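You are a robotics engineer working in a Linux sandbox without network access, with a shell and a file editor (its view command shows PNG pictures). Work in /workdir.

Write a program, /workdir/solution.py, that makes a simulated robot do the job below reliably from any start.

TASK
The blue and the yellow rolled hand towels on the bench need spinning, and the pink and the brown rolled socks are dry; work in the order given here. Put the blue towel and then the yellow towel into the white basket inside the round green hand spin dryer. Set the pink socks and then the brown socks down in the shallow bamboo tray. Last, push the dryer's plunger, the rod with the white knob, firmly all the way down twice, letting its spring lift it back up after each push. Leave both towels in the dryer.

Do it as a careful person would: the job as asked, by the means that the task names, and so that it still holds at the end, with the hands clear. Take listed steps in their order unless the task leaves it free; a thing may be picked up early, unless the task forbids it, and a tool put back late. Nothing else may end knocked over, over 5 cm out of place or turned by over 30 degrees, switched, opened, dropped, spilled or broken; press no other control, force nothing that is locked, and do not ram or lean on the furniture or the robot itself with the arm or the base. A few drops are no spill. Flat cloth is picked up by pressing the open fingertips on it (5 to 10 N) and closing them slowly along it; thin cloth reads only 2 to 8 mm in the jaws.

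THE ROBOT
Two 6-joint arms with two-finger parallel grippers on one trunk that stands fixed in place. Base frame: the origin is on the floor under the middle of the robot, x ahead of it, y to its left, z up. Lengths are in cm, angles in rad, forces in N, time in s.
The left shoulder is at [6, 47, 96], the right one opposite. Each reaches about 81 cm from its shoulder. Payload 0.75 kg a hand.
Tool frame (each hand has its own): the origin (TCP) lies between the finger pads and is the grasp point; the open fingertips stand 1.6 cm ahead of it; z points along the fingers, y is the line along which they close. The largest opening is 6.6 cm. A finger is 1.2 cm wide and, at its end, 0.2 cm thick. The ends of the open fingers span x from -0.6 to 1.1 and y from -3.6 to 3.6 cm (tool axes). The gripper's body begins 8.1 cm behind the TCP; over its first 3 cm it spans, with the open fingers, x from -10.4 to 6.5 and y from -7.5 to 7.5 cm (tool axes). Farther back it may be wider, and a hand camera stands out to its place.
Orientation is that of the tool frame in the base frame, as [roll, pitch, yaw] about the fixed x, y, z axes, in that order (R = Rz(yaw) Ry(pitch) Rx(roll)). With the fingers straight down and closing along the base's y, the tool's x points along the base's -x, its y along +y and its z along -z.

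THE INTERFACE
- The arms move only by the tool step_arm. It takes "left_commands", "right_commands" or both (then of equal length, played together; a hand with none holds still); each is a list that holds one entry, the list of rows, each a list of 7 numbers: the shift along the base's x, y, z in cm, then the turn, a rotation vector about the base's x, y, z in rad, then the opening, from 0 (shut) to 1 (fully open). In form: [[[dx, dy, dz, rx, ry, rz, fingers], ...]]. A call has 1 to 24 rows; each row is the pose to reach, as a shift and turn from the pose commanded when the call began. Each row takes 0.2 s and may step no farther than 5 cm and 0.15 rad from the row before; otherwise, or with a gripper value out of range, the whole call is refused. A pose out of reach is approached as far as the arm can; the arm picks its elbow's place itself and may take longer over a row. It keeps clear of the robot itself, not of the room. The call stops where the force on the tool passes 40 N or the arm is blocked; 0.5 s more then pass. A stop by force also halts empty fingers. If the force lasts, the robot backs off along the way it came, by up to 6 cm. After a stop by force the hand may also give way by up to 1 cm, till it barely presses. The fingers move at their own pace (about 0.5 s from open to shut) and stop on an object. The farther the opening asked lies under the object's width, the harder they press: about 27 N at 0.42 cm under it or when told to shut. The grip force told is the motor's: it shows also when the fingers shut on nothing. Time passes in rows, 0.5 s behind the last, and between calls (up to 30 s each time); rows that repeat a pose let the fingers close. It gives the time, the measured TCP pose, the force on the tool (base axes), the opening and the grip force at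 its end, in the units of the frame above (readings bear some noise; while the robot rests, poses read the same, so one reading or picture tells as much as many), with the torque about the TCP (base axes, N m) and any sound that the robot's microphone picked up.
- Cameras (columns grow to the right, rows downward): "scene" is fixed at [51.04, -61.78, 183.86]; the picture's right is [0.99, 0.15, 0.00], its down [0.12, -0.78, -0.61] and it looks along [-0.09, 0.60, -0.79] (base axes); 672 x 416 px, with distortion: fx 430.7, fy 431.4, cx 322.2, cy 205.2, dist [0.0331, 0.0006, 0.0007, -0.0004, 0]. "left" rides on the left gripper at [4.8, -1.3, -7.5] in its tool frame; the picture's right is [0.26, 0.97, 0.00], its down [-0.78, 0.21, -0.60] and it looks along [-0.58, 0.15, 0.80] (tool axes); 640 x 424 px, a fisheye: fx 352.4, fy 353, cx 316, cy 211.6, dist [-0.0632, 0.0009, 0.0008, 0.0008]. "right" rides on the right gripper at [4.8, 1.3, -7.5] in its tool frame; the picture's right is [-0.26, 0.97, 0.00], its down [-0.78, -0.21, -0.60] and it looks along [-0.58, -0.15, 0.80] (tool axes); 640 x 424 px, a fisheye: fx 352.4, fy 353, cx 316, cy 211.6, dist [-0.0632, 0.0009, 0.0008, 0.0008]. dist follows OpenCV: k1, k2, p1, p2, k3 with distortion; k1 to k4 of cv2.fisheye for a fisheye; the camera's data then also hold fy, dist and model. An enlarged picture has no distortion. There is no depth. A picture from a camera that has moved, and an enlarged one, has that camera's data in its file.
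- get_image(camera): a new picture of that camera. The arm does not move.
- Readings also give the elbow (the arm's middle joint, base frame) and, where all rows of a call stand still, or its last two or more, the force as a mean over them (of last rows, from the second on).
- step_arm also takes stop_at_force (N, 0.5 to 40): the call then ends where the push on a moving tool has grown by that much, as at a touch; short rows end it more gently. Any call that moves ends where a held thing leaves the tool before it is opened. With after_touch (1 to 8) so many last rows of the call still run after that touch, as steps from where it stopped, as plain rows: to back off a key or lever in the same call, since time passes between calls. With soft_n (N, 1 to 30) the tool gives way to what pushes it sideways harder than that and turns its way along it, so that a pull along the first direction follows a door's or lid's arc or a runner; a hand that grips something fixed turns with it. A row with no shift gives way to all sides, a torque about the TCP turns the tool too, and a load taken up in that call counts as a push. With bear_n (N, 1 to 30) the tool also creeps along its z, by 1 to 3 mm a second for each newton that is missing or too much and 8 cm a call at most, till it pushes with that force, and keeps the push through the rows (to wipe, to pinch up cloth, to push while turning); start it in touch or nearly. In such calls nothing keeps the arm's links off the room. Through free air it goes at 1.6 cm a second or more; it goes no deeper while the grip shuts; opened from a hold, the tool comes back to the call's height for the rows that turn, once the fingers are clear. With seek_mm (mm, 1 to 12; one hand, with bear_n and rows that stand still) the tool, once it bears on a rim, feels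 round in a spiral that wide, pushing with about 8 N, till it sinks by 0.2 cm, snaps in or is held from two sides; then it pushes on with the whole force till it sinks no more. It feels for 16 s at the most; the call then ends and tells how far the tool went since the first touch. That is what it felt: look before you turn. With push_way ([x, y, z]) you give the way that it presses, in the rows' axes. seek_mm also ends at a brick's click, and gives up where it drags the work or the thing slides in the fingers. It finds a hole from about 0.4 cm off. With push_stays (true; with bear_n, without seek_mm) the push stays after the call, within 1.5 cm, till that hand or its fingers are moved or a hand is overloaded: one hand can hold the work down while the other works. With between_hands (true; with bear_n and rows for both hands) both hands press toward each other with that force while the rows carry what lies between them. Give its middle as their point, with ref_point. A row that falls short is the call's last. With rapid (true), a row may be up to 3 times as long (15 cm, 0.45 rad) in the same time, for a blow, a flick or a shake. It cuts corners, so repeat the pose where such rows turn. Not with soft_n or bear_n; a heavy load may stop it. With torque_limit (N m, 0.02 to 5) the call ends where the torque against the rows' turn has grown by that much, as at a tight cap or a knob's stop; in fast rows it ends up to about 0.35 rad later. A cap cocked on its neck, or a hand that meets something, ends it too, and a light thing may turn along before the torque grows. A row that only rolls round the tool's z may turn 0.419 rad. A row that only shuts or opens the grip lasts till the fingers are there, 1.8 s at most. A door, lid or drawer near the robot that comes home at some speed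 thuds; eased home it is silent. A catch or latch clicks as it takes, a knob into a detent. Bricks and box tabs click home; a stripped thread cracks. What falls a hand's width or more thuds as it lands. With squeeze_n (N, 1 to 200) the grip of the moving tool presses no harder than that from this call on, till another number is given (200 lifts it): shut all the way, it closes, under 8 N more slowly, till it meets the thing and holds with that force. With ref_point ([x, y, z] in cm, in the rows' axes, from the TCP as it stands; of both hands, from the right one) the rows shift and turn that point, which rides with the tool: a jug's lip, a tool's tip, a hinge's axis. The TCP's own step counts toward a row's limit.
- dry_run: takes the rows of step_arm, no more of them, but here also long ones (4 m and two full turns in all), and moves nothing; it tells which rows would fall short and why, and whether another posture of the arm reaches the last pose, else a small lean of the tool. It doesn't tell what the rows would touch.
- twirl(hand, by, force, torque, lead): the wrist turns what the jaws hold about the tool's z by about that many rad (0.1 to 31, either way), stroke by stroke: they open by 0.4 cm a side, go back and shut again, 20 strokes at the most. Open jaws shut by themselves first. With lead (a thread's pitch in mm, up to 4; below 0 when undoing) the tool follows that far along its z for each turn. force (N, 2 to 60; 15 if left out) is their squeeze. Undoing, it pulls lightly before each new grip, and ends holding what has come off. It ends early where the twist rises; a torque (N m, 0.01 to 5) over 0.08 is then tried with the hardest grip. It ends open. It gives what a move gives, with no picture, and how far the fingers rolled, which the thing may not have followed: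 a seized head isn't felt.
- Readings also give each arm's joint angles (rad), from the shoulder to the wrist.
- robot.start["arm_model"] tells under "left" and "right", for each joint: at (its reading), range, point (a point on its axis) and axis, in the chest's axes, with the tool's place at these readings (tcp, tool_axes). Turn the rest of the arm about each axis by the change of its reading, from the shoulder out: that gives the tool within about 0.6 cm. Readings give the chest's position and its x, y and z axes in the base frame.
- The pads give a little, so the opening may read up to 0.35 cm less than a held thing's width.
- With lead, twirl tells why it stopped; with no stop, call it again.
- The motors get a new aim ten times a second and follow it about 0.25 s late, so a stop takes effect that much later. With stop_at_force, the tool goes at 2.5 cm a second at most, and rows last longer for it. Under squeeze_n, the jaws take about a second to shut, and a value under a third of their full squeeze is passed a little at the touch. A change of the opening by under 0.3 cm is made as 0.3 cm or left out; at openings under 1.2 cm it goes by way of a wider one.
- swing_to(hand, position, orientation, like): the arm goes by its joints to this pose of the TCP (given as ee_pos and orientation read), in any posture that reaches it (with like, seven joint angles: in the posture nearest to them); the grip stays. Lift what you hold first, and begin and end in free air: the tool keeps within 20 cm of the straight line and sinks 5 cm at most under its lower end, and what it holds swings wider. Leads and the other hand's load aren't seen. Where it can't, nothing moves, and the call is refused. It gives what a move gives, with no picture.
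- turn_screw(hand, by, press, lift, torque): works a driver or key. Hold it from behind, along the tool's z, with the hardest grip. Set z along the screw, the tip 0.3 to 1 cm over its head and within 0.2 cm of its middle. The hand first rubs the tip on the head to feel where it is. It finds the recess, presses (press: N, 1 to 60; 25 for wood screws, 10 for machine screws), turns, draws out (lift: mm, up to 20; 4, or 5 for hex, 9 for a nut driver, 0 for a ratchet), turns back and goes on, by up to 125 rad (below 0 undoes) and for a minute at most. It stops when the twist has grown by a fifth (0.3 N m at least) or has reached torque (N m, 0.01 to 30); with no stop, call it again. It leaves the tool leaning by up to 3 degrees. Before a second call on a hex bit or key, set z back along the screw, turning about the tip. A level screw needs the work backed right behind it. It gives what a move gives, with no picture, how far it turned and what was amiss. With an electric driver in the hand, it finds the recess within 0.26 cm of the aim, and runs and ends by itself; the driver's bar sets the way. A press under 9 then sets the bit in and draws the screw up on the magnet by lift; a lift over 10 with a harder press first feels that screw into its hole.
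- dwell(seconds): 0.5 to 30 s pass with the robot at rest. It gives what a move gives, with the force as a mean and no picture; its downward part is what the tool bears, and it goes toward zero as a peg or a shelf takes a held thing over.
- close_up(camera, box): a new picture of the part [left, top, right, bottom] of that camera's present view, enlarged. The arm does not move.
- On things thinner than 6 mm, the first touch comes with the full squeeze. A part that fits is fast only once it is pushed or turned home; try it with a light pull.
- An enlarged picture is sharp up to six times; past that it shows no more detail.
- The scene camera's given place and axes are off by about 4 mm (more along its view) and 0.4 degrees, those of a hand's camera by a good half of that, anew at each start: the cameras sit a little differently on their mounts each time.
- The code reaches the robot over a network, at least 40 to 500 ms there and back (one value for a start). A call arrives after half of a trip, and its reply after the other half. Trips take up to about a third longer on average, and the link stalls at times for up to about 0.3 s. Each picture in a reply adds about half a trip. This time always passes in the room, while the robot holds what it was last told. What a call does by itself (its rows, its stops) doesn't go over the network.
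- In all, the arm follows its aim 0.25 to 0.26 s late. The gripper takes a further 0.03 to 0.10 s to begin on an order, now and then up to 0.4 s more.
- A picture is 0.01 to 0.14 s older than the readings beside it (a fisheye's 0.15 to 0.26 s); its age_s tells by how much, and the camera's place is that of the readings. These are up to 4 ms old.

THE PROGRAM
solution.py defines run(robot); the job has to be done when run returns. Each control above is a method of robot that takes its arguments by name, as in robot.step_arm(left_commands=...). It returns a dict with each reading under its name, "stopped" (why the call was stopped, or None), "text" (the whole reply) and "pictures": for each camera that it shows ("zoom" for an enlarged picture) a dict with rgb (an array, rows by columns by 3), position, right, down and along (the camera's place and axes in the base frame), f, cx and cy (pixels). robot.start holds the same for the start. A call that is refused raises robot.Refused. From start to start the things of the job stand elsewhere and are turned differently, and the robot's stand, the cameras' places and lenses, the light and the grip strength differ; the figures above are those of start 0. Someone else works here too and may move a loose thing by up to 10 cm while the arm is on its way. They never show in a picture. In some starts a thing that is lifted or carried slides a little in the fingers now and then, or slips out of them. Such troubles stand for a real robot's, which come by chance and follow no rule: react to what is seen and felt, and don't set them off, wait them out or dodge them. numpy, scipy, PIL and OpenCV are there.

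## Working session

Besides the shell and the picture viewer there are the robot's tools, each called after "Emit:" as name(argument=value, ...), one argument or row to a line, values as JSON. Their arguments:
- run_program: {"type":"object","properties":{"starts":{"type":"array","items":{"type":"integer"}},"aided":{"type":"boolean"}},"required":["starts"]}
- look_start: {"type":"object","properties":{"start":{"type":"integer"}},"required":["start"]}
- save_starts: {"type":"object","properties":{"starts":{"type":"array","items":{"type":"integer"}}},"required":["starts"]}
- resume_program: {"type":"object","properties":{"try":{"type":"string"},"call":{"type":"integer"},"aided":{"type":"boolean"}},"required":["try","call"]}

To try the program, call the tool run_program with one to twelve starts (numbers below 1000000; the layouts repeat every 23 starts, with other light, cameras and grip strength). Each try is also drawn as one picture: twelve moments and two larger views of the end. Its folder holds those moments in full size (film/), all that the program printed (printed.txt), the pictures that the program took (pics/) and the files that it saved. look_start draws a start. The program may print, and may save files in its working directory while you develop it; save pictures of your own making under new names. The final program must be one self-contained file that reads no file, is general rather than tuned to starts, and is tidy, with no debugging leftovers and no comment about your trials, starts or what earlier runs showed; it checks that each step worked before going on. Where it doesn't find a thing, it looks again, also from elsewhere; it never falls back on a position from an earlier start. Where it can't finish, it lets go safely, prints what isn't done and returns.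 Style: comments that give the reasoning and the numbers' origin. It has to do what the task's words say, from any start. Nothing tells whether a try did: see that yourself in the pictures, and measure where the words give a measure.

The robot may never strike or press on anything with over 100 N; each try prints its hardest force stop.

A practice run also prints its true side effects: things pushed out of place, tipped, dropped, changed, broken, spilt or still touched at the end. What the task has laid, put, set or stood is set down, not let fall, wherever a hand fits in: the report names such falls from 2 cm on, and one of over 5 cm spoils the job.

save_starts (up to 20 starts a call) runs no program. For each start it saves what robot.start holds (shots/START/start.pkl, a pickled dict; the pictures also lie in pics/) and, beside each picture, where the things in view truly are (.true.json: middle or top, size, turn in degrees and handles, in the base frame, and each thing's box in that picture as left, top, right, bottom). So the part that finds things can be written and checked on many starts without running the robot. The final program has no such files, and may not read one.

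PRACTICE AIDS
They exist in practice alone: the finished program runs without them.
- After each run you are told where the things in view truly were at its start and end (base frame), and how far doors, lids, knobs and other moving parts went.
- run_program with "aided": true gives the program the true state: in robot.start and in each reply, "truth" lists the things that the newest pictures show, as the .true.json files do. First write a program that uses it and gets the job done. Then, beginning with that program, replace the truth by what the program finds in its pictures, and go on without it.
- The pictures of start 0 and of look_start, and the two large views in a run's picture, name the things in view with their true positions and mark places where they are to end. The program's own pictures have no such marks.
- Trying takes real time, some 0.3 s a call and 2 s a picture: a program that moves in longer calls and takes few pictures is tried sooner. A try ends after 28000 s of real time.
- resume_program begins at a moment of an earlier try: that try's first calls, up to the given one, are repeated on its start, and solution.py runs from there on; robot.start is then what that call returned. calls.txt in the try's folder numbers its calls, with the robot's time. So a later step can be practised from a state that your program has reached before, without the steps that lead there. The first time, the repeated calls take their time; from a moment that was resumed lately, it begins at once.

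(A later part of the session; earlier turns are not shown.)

View /workdir/runs/036_start231/film.png

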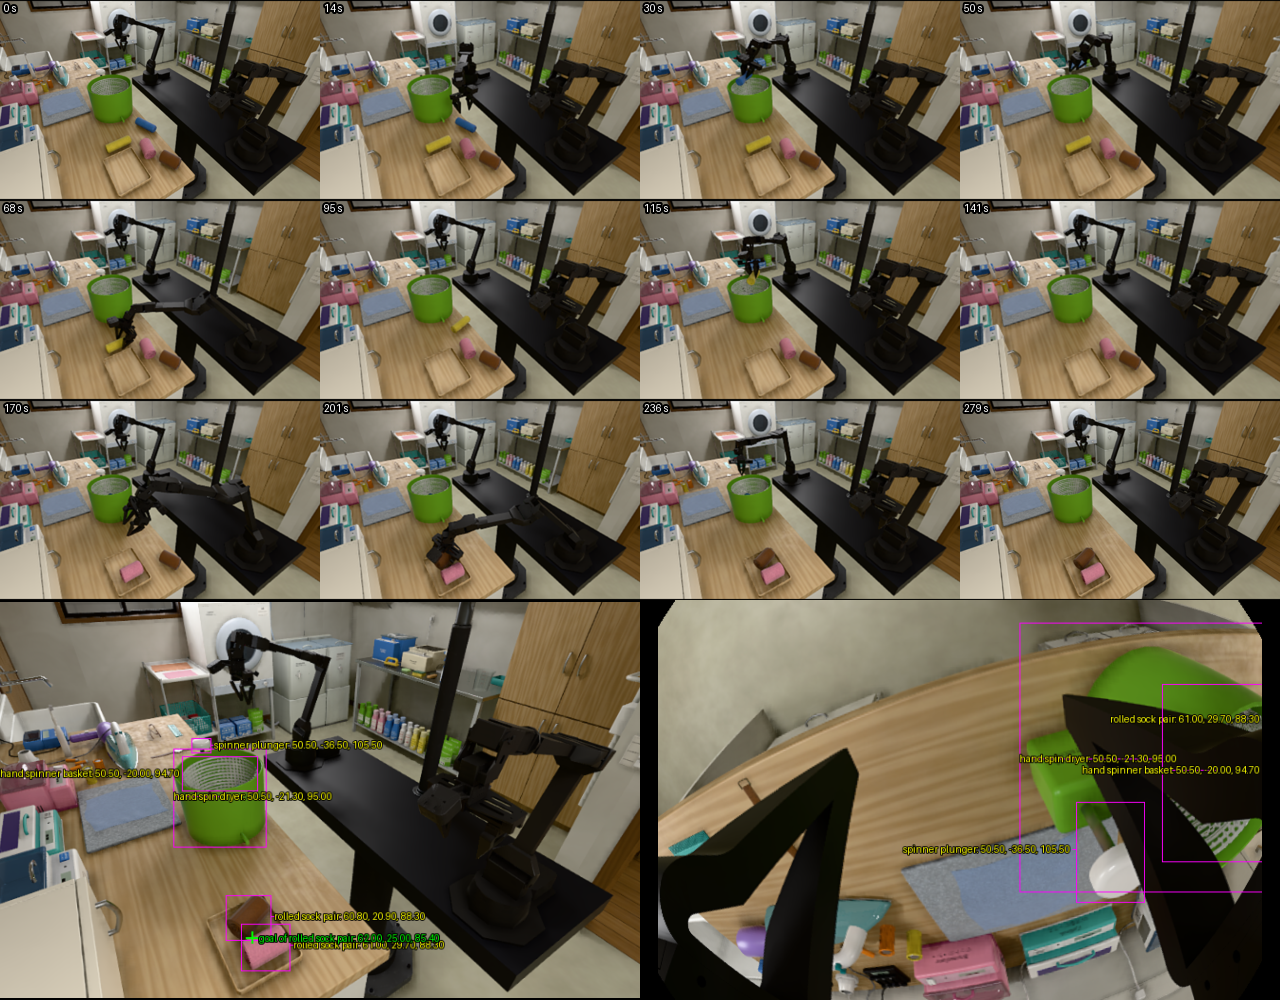

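```bash
cd /workdir/dev; ./build.sh; python3 unused.py; awk 'length>120' src/*.py; grep -n -i "truth\|pickle\|open(\|debug\|start [0-9]\|run[0-9]" ../solution.py; cp ../solution.py solution_run037.py; cat src/10_picture.py src/20_find.py
```

```text
1841 ../solution.py
unused ['_', '__init__', 'run']

# ---------------------------------------------------------------- pictures

# The bench in neutral light: red, and green and blue as shares of it (hue 33 degrees, saturation 0.38).
WOOD_TONE = (0.6, 0.829, 0.62)
# The part of the bench's level that the arms can reach, as least and greatest x and y.
# The robot faces the bench, so the farther two thirds of this are over the wood.
WORK_AREA = np.array([[18.0, -65.0], [80.0, 60.0]])
ON_BENCH = np.maximum(WORK_AREA, [40.0, -np.inf])


class Picture:
    """A camera picture with its geometry and its pixels sorted by colour.

    `tones` gathers the wood's colour from all of this camera's pictures, since one alone may be full of shade.
    """

    def __init__(self, data, tones, tub):
        self.rgb = np.asarray(data["rgb"])
        self.smooth = cv2.GaussianBlur(self.rgb.astype(np.float32) / 255, (0, 0), 1.0)
        self.size = np.array(self.rgb.shape[1::-1])
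        self.origin = np.array(data["position"], float)
        self.axes = np.array([data["right"], data["down"], data["along"]], float).T
        self.focal = np.array([data["f"], data.get("fy", data["f"])])
        self.middle = np.array([data["cx"], data["cy"]])
        self.fisheye = data.get("model") == "fisheye"
        self.dist = np.array(data.get("dist", np.zeros(4)), float)
        tones.extend(self._wood_tones(tub))
        self.masks = colour_masks(self.smooth, np.median(tones or [WOOD_TONE], axis=0))

    def _wood_tones(self, tub):
        """A list with the wood's colour, or an empty one if too little wood shows.

        In warm light the white basket, the floor and the walls look like wood, so only pixels on the bench count.
        The second pass sorts them with the first one's colour cast taken out.
        """
        pixels = np.mgrid[:self.size[0]:10, :self.size[1]:10].reshape(2, -1).T
        colours, places = self.smooth[pixels[:, 1], pixels[:, 0]], self.on_level(pixels, BENCH_Z)[:, :2]
        usable = ((places > ON_BENCH[0]) & (places < ON_BENCH[1])).all(1)
        usable &= (colours.max(1) > 0.3) & (colours.max(1) < 0.97)      # neither grainy nor clipped
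        if tub is not None:
            usable &= tub.ray_gap(self.origin, self.rays(pixels)) > 2
        tone = WOOD_TONE
        for _ in range(2):
            hue, sat, _ = neutral_hsv(colours[None], tone)
            likely = (usable & (hue > 22) & (hue < 44) & (sat > 0.25) & (sat < 0.58))[0]
            # This is the range of the wood's colour if a camera's channels are off by a fifth.
            possible = (usable & (hue > 10) & (hue < 75) & (sat > 0.13) & (sat < 0.75))[0]
            wood = likely if likely.sum() > possible.sum() / 4 else possible
            if wood.mean() < 0.02:
                return []
            red, green, blue = np.median(colours[wood], axis=0)
            tone = red, green / red, blue / red
        return [tone]

    def _distort(self, r):
        k = self.dist if self.fisheye else self.dist[:2]
        return r * (1 + sum(c * r ** (2 * n + 2) for n, c in enumerate(k)))

    def project(self, points):
        local = (np.asarray(points, float) - self.origin) @ self.axes
        off_axis = np.maximum(np.hypot(local[..., 0], local[..., 1]), 1e-9)
        r = np.minimum(np.arctan2(off_axis, local[..., 2]), 1.5)
        r = self._distort(r if self.fisheye else np.minimum(np.tan(r), 2.0))
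        return self.middle + self.focal * local[..., :2] * (r / off_axis)[..., None]

    def rays(self, pixels):
        flat = (np.asarray(pixels, float) - self.middle) / self.focal
        seen = np.maximum(np.linalg.norm(flat, axis=-1, keepdims=True), 1e-9)
        r = seen
        for _ in range(8):
            r = r * seen / self._distort(r)
        angle = r if self.fisheye else np.arctan(r)
        return np.concatenate([flat / seen * np.sin(angle), np.cos(angle)], -1) @ self.axes.T

    def on_level(self, pixels, z):
        rays = self.rays(pixels)
        return self.origin + rays * (z - self.origin[2]) / np.minimum(rays[..., 2:], -1e-3)

    def sample(self, image, points, outside=0):
        """The image's values where these points show."""
        pixels = np.round(self.project(points)).astype(int)
        inside = ((pixels >= 0) & (pixels < self.size)).all(-1)
        pixels = np.clip(pixels, 0, self.size - 1)
        return np.where(inside, image[pixels[..., 1], pixels[..., 0]], outside)

    def colours(self, points):
        return np.stack([self.sample(self.smooth[..., channel], points) for channel in range(3)], -1)

    def any_of(self, names):
        return np.any([self.masks[name] for name in names], axis=0)

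    def hide_fingers(self, position, axes, width):
        """The glossy fingers mirror the colours near them, so they are blanked by their known shape."""
        corners = np.array([[x, y, z] for x0, x1, thick, z in ((-0.2, 0.9, 0.2, 1.6), (-1.7, 2.0, 1.3, -2.2),
                                                               (-2.7, 3.0, 2.2, -5.0), (-2.7, 2.8, 2.2, -6.6))
                            for x in (x0, x1) for y in (width / 2, width / 2 + thick)])
        covered = np.zeros(self.rgb.shape[:2], np.uint8)
        for sign in (1, -1):
            pixels = self.project(position + (corners * [1, sign, 1]) @ axes.T)
            cv2.fillConvexPoly(covered, cv2.convexHull(np.round(pixels).astype(np.int32)), 1)
        covered = cv2.dilate(covered, np.ones((17, 17), np.uint8)) > 0
        self.masks = {name: mask | covered if name == "black" else mask & ~covered
                      for name, mask in self.masks.items()}

    def shift(self, pivot, offset, twist):
        """Turn the camera about a point and then move it."""
        self.origin = pivot + offset + turn(twist) @ (self.origin - pivot)
        self.axes = turn(twist) @ self.axes

    def blobs(self, colour, least=25):
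        """The patches of a colour, largest first, each as a mask and its middle pixel."""
        count, labels, stats, middles = cv2.connectedComponentsWithStats(self.masks[colour].astype(np.uint8))
        order = sorted(range(1, count), key=lambda n: -stats[n, cv2.CC_STAT_AREA])
        return [(labels == n, middles[n]) for n in order[:25] if stats[n, cv2.CC_STAT_AREA] >= least]

    def outline(self, mask, hiders, inside, count=100):
        """Rays through the mask's edges that face away from the pixel `inside`,
        except where the picture's frame or a hider makes that edge."""
        contours, _ = cv2.findContours(mask.astype(np.uint8), cv2.RETR_EXTERNAL, cv2.CHAIN_APPROX_NONE)
        if not contours:
            return np.zeros((0, 3))
        edge = np.concatenate(contours)[:, 0]
        hidden = self.any_of(hiders).astype(np.uint8)
        hidden[[0, -1]] = hidden[:, [0, -1]] = 1
        hidden = cv2.dilate(hidden, np.ones((9, 9), np.uint8))
        beyond = np.round(edge + 4 * unit(edge - inside + 1e-6)).astype(int).clip(0, self.size - 1)
        edge = edge[(hidden[edge[:, 1], edge[:, 0]] == 0) & ~mask[beyond[:, 1], beyond[:, 0]]]
        return self.rays(edge[::len(edge) // count + 1])


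def neutral_hsv(image, tone):
    """Hue, saturation and value with the camera's colour cast taken out, given the `tone` that it shows the wood in.
    The hue is in degrees from -60 on, which keeps pink in one piece; the wood has a value of 1."""
    level, green, blue = tone
    gains = np.float32([1, WOOD_TONE[1] / green, WOOD_TONE[2] / blue])
    hue, sat, value = cv2.split(cv2.cvtColor(image * gains, cv2.COLOR_RGB2HSV))
    return (hue + 60) % 360 - 60, sat, value / level


def colour_masks(image, tone):
    """Sort the pixels by colour."""
    hue, sat, value = neutral_hsv(image, tone)
    chroma = sat * value
    # In shade, wood and brown wool both grow more saturated and turn by some degrees toward yellow.
    warm = hue - 15 * (sat - 0.4)
    coloured = chroma > 0.08
    # The yellow towel keeps a hue of 44 degrees and more; wood comes up to that in deep shade only.
    yellowish = (hue > 41.5 + 12 * np.maximum(0.9 - value, 0)) & (hue < 65)
    masks = {
        "green": coloured & (hue > 68) & (hue < 135) & (sat > 0.42),
        "blue": coloured & (hue > 182) & (hue < 235) & (sat > 0.33),
        "pink": coloured & (hue > -45) & (hue < 5) & (sat > 0.2) & (value > 0.3),
        "yellow": yellowish & (sat > 0.26) & (value > 0.3 + np.maximum(0.6 - sat, 0) * 1.8),
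        "brown": coloured & (warm > 8) & (warm < 26) & (sat > 0.25) & (chroma > 0.11) & (value < 1.0),
        "wood": (warm > 27) & (warm < 41) & ~yellowish & (sat > 0.2) & (value > 0.4),
        "white": (sat < 0.2) & (value > 0.7),
        "black": (value < 0.4) & (chroma < 0.1),
    }
    # Opening removes the thin fringes where two other colours blend.
    masks = {name: morph(mask, cv2.MORPH_OPEN, 5) for name, mask in masks.items()}
    # Closing bridges the shaded spiral in the yellow towel's end, which has the colour of wood.
    masks["yellow"] = morph(masks["yellow"], cv2.MORPH_CLOSE, 11)
    masks["wood"] &= ~masks["yellow"]
    return masks


def morph(mask, operation, size):
    kernel = cv2.getStructuringElement(cv2.MORPH_ELLIPSE, (size, size))
    return cv2.morphologyEx(mask.astype(np.uint8), operation, kernel) > 0


# ---------------------------------------------------------------- finding things

HIDERS = ("black", "green", *ROLL_SIZE)       # the colours of what may hide the bench: arms, tub and rolls


def in_work_area(point):
    return bool(((point[:2] > WORK_AREA[0]) & (point[:2] < WORK_AREA[1])).all())


def soften(residuals, scale):
    """Cauchy's loss in the form of a residual: what lies far beyond `scale` hardly pulls any more."""
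    return scale * np.sign(residuals) * np.sqrt(np.log1p((residuals / scale) ** 2))


def robust_fit(residuals, guess, scales):
    """Least squares that trusts far-off points less from one scale to the next; gives the values and the cost."""
    for scale in scales:
        result = least_squares(residuals, guess, args=(scale,), max_nfev=25)
        guess = result.x
    return guess, result.cost


def hiders_of(colour):
    """What may stand in front of a thing and cut its outline short."""
    return ["black"] if colour == "green" else [other for other in HIDERS if other != colour]


def outline_shares(picture, body, mask):
    """Of the body's outline: the share that shows the mask, and the share that shows bare bench.
    Third, the share of the mask that spills over the outline; fourth, the share of wood in a band around it."""
    toward = unit(body.centre - picture.origin)
    first = unit(np.cross(toward, [0.1, 0.7, 0.7]))
    grid = np.linspace(-1.4, 1.4, 44) * np.hypot(body.radius, body.half)
    points = (body.centre + grid[:, None, None] * first + grid[:, None] * np.cross(toward, first)).reshape(-1, 3)
    gaps = body.ray_gap(picture.origin, unit(points - picture.origin))
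    inside, around = points[gaps < -0.25], points[(gaps > 1) & (gaps < 3)]
    if not len(inside):
        return 0.0, 1.0, 1.0, 0.0
    pixels = np.argwhere(mask)[:, ::-1]
    spill = body.ray_gap(picture.origin, picture.rays(pixels[::len(pixels) // 300 + 1])) > 0.5
    wood = picture.masks["wood"]
    shown = picture.sample(~picture.any_of(HIDERS), around)
    return (picture.sample(mask, inside).mean(), picture.sample(wood, inside).mean(), spill.mean(),
            (picture.sample(wood, around).sum() + 1) / (shown.sum() + 1))


def tub_outline(picture, tub, within):
    inside = picture.project(tub.centre + UP * tub.half / 2)
    # Green also shows in specks through the basket's holes.
    patches = sum((mask for mask, _ in picture.blobs("green", 300)), np.zeros_like(picture.masks["green"]))
    rays = picture.outline(patches, hiders_of("green"), inside, 500)
    return rays[np.abs(tub.ray_gap(picture.origin, rays)) < within]


def outline_met(picture, tub):
    """The share of the tub's outline that the picture bears out, counted in sectors around the line of sight."""
    met = picture.project(picture.origin + tub_outline(picture, tub, 0.5)) - picture.project(tub.centre)
    return len(np.unique(np.floor(bearing(met) / np.pi * 18))) / 36


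def find_tub(picture):
    """The upright cylinder whose outline best fits a green patch, and the share of that outline that is met."""
    best, best_share = None, 0.25
    for _, middle in picture.blobs("green", 500)[:4]:
        for height in (TUB_TOP, (TUB_TOP + BENCH_Z) / 2):
            tub = standing_tub(picture.on_level(middle, height))
            for within, scales in ((12, (4, 1.5)), (3, (1, 0.3))):
                rays = tub_outline(picture, tub, within)
                if len(rays) < 30 or not in_work_area(tub.centre):
                    break
                tub = standing_tub(robust_fit(lambda p, s: soften(standing_tub(p).ray_gap(picture.origin, rays), s),
                                              tub.centre[:2], scales)[0])
            else:
                share = outline_met(picture, tub)
                seen, bare, _, _ = outline_shares(picture, tub, picture.masks["green"])
                if share > best_share and seen > 0.15 and bare < 0.1:
                    best, best_share = tub, share
    return best, best_share


def knob_agreement(picture, tops):
    """For each place of the knob's top, 0 to 1: is there an even white disc with an edge all round?"""
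    spokes = heading(np.arange(32) * np.pi / 16)
    # Seen aslant, the far half of the outline is the knob's upper edge and the near half its lower one.
    sight = unit(tops - picture.origin)
    rim = KNOB_RADIUS * spokes + 0.7 * np.clip(4 * sight @ spokes.T, -1, 1)[..., None] * UP
    middles = tops[:, None] - UP * KNOB_THICKNESS / 2

    def colours(scale):
        return 255 * picture.colours(middles + scale * rim)

    white = picture.sample(picture.masks["white"], middles + 0.75 * rim)
    shown = picture.sample(~picture.masks["black"], middles + 1.2 * rim)
    edge = np.minimum(np.abs(colours(0.85) - colours(1.15)).max(-1) / 30, 1)
    uneven = np.median(np.abs(colours(0.3) - colours(0.55)).max(-1), axis=1)
    return (white * shown * edge).sum(1) / np.maximum(shown.sum(1), 20) / (1 + (uneven / 12) ** 2)


def peak(places, scores, band=0.1):
    """The middle of the plateau at the top of the scores."""
    return np.average(places, axis=0, weights=np.maximum(scores - scores.max() + band, 0))


def plunger_agreement(picture, tub, angles):
    """For each bearing from the tub's axis, -2 to 2: how well knob and housing are seen there.

    The housing's points speak for it where they are green, against it where they show something else,
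    and not at all where they are hidden. The knob counts less, since other things are white too.
    """
    feet = np.append(tub.centre[:2], 0) + PLUNGER_OFFSET * heading(angles)
    block = np.array([[a, b, z] for a in (-2, 0, 2) for b in (-2.5, 0, 2.5) for z in (87, 90, 93, HOUSING_TOP - 1.5)])
    points = (feet[:, None] + block @ np.swapaxes(about(2, angles), 1, 2)).reshape(-1, 3)
    votes = picture.sample(picture.masks["green"] - 2.0 * ~picture.any_of(HIDERS), points)
    # Knob and rod hide the housing from above, and the tub does so from the far side.
    knobs = np.repeat(feet + UP * KNOB_TOP, len(block), axis=0) - picture.origin
    rays = unit(points - picture.origin)
    votes[np.linalg.norm(np.cross(knobs, rays), axis=1) < KNOB_RADIUS + 1] = 0
    votes[tub.ray_gap(picture.origin, rays) < 0.8] = 0
    return knob_agreement(picture, feet + UP * KNOB_TOP) ** 2 + votes.reshape(len(angles), -1).mean(1)


def floor_under(picture, pixel, tub):
    """The floor that a roll at this pixel lies on: the basket's if it shows through the tub's mouth."""
    at_rim = picture.on_level(pixel, TUB_TOP)
    inside = picture.origin[2] > TUB_TOP and np.linalg.norm((at_rim - tub.centre)[:2]) < TUB_RADIUS
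    return BASKET_FLOOR if inside else BENCH_Z


class Sighting:
    """A roll in one picture: where it lies, the rays through its outline, the share of it in view,
    and how much in the picture speaks against it."""

    def __init__(self, roll, rays, share, misfit):
        self.roll, self.rays, self.share, self.misfit = roll, rays, share, misfit
        self.clear = share > 0.6        # with less in view, its place along its axis is unsure


def fit_roll(picture, colour, mask, rays, floor, start):
    """The lying roll that best fits an outline, searched from `start` (x, y and bearing)."""
    def residuals(p, scale):
        # The faint pull toward the start only settles what hidden ends leave open.
        gaps = lying_roll(colour, p, p[2], floor).ray_gap(picture.origin, rays)
        return np.append(soften(gaps, scale), 0.03 * (p - start)[:2])

    p, cost = robust_fit(residuals, start, (1.0, 0.2))
    roll = lying_roll(colour, p, p[2], floor)
    seen, bare, spill, wood_around = outline_shares(picture, roll, mask)
    misfit = 1.5 * bare + 2 * spill + 3 * cost / len(rays)
    # Cloths and boxes at the back have like colours, but don't lie on bare wood.
    if floor == BENCH_Z:
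        misfit += 4 * max(0.3 - wood_around, 0)
    return Sighting(roll, rays, seen, misfit)


def find_roll(picture, colour, tub, expected=None):
    """The lying roll whose outline best fits a patch of this colour, or None."""
    best, best_score = None, 0.1
    for mask, middle in picture.blobs(colour, 60):
        floor = floor_under(picture, middle, tub)
        guess = picture.on_level(middle, floor + ROLL_SIZE[colour][0])
        # A roll shows 55 square cm at most; the rest allows for a nearer end and for the lens.
        area = mask.sum() * np.linalg.norm(guess - picture.origin) ** 2 / picture.focal.prod()
        starts = [(*guess[:2], angle) for angle in np.arange(4) * np.pi / 4 if in_work_area(guess) and 5 < area < 110]
        # Seen from close by and end on, it looks larger still, so the expected place is tried regardless.
        if expected is not None and (starts or expected.ray_gap(picture.origin, picture.rays([middle]))[0] < 0):
            starts.insert(0, (*expected.centre[:2], bearing(expected.axis)))
        rays = picture.outline(mask, hiders_of(colour), middle) if starts else []
        if len(rays) < 15:
            continue
        fits = [fit_roll(picture, colour, mask, rays, floor, start) for start in starts]
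        # For one patch, what counts most is that nothing contradicts the fit; the first wins a close call.
        seen = min(fits, key=lambda fit: fit.misfit - 0.2 * fit.share - 0.02 * (fit is fits[0]))
        if seen.share - seen.misfit > best_score:
            best, best_score = seen, seen.share - seen.misfit
    return best


def outline_residuals(body, origin, rays, scale):
    """An outline's misfit in standard deviations: a colour edge is good to about 1.5 pixels,
    and its points err alike, so together they count as twelve."""
    sigma = 0.04 + 0.004 * np.linalg.norm(body.centre - origin)
    return soften(body.ray_gap(origin, rays) / sigma, scale) * np.sqrt(12 / max(len(rays), 40))


def register(picture, pivot, tub, rolls, sightings, doubt):
    """How a hand's camera has to be moved and turned about `pivot` for its picture to fit the known things.

    `doubt` holds the standard deviations of that. The height is left as read, since a picture tells it
    less well than the joints do. The sighted rolls are fitted along with it and returned; one that is
    far from its known place counts as moved and stops serving as a mark.
    """
    names = list(sightings)
    tub_rays = tub_outline(picture, tub, 1.0 + 40 * doubt.turn)

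    def placed(p):
        return {name: sightings[name].roll.moved(sightings[name].roll.centre + [x, y, 0],
                                                 about(2, angle) @ sightings[name].roll.axis)
                for name, (x, y, angle) in zip(names, p[5:].reshape(-1, 3))}

    def residuals(p, scale):
        rotation = turn(p[2:5])
        origin = pivot + [*p[:2], 0] + rotation @ (picture.origin - pivot)
        parts = [p[:2] / doubt.shift, p[2:5] / doubt.turn, 0.02 * p[5:]]
        if len(tub_rays) > 20:
            parts.append(outline_residuals(tub, origin, tub_rays @ rotation.T, scale))
        for name, roll in placed(p).items():
            parts.append(outline_residuals(roll, origin, sightings[name].rays @ rotation.T, scale))
            if name in rolls:
                parts.append(soften((roll.centre - rolls[name].centre)[:2] / 0.5, scale))
                parts.append(soften(np.cross(roll.axis, rolls[name].axis)[2:] / 0.05, scale))
        return np.concatenate(parts)

    p, _ = robust_fit(residuals, np.zeros(5 + 3 * len(names)), (10, 3, 1))
    return np.append(p[:2], 0), p[2:5], placed(p)


def find_tray(picture, middle, span):
    """The tray's x, y and angle within a square of the bench, and the evidence for it (8 at most).

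    The tray has the bench's colour, but its rim is a thin bright line between shaded walls. The picture
    is laid flat at the rim's height and a rectangle slid over it. Each half of each side speaks for it
    if its line stands out more than the bench's grain, against it if less, and not at all if hidden.
    """
    step, grain = 0.2, 0.075
    line = np.arange(-span, span + step / 2, step)
    pixels = picture.project(np.stack(np.meshgrid(line + middle[0], line + middle[1], TRAY_TOP), -1)[:, :, 0])
    grey, wood, clear = (
        cv2.remap(image.astype(np.float32), pixels.astype(np.float32), None, cv2.INTER_LINEAR)
        for image in (np.log(picture.rgb.mean(2) + 10), picture.masks["wood"], ~picture.any_of(HIDERS)))
    clear = cv2.erode(np.floor(clear + 0.01), np.ones((7, 7), np.uint8))
    half = np.round((TRAY_HALF - 0.2) / step).astype(int)

    def best_at(angle):
        warp = cv2.getRotationMatrix2D(((len(line) - 1) / 2,) * 2, np.degrees(angle), 1)
        image, floor, shown = (cv2.warpAffine(flat, warp, flat.shape) for flat in (grey, wood, clear))
        score = 0
        for axis in (0, 1):
            length = half[axis] - 4             # leaves out the rounded corner
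            along = (1, length) if axis else (length, 1)
            ridge = np.clip(image - (np.roll(image, 2, axis) + np.roll(image, -2, axis)) / 2, -0.4, 0.4)
            share = cv2.blur(shown, along)
            contrast = cv2.blur(ridge * shown, along) / np.maximum(share, 0.05)
            # A hand's picture may put a side 0.4 cm off.
            contrast = cv2.dilate(contrast, np.ones((1, 5) if axis else (5, 1), np.uint8))
            evidence = share * np.log(np.clip(contrast / grain, 0.2, np.e))
            score += sum(np.roll(evidence, (side * half[1 - axis], end * length // 2), (axis, 1 - axis))
                         for side in (1, -1) for end in (1, -1))
        score[cv2.blur(floor, tuple(2 * half)) < 0.3] = 0
        score[:half[1]] = score[-half[1]:] = score[:, :half[0]] = score[:, -half[0]:] = 0
        row, column = np.unravel_index(cv2.GaussianBlur(score, (0, 0), 1.5).argmax(), score.shape)
        return score[row, column], angle, middle[:2] + about(2, angle)[:2, :2] @ [line[column], line[row]]

    rough = max((best_at(angle) for angle in np.radians(np.arange(0, 180, 3.0))), key=lambda fit: fit[0])[1]
    scores, angles, places = zip(*(best_at(rough + angle) for angle in np.radians(np.arange(-4, 4.1))))
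    return np.append(places[np.argmax(scores)], peak(np.array(angles), np.array(scores), 0.3)), max(scores)


def find_front(picture, tub, tray):
    """The x at which the wood ends toward the robot. Where that doesn't show, it is the least
    that the tub needs to stand on the bench."""
    xs = tub.centre[0] - np.arange(9, 20, 0.5)
    lines = np.stack(np.meshgrid(xs, np.linspace(tub.centre[1], tray[1] + 8, 50), BENCH_Z), -1)[:, :, 0]
    return xs[np.argmin(picture.sample(picture.masks["wood"], lines).sum(0) > 3)]
```

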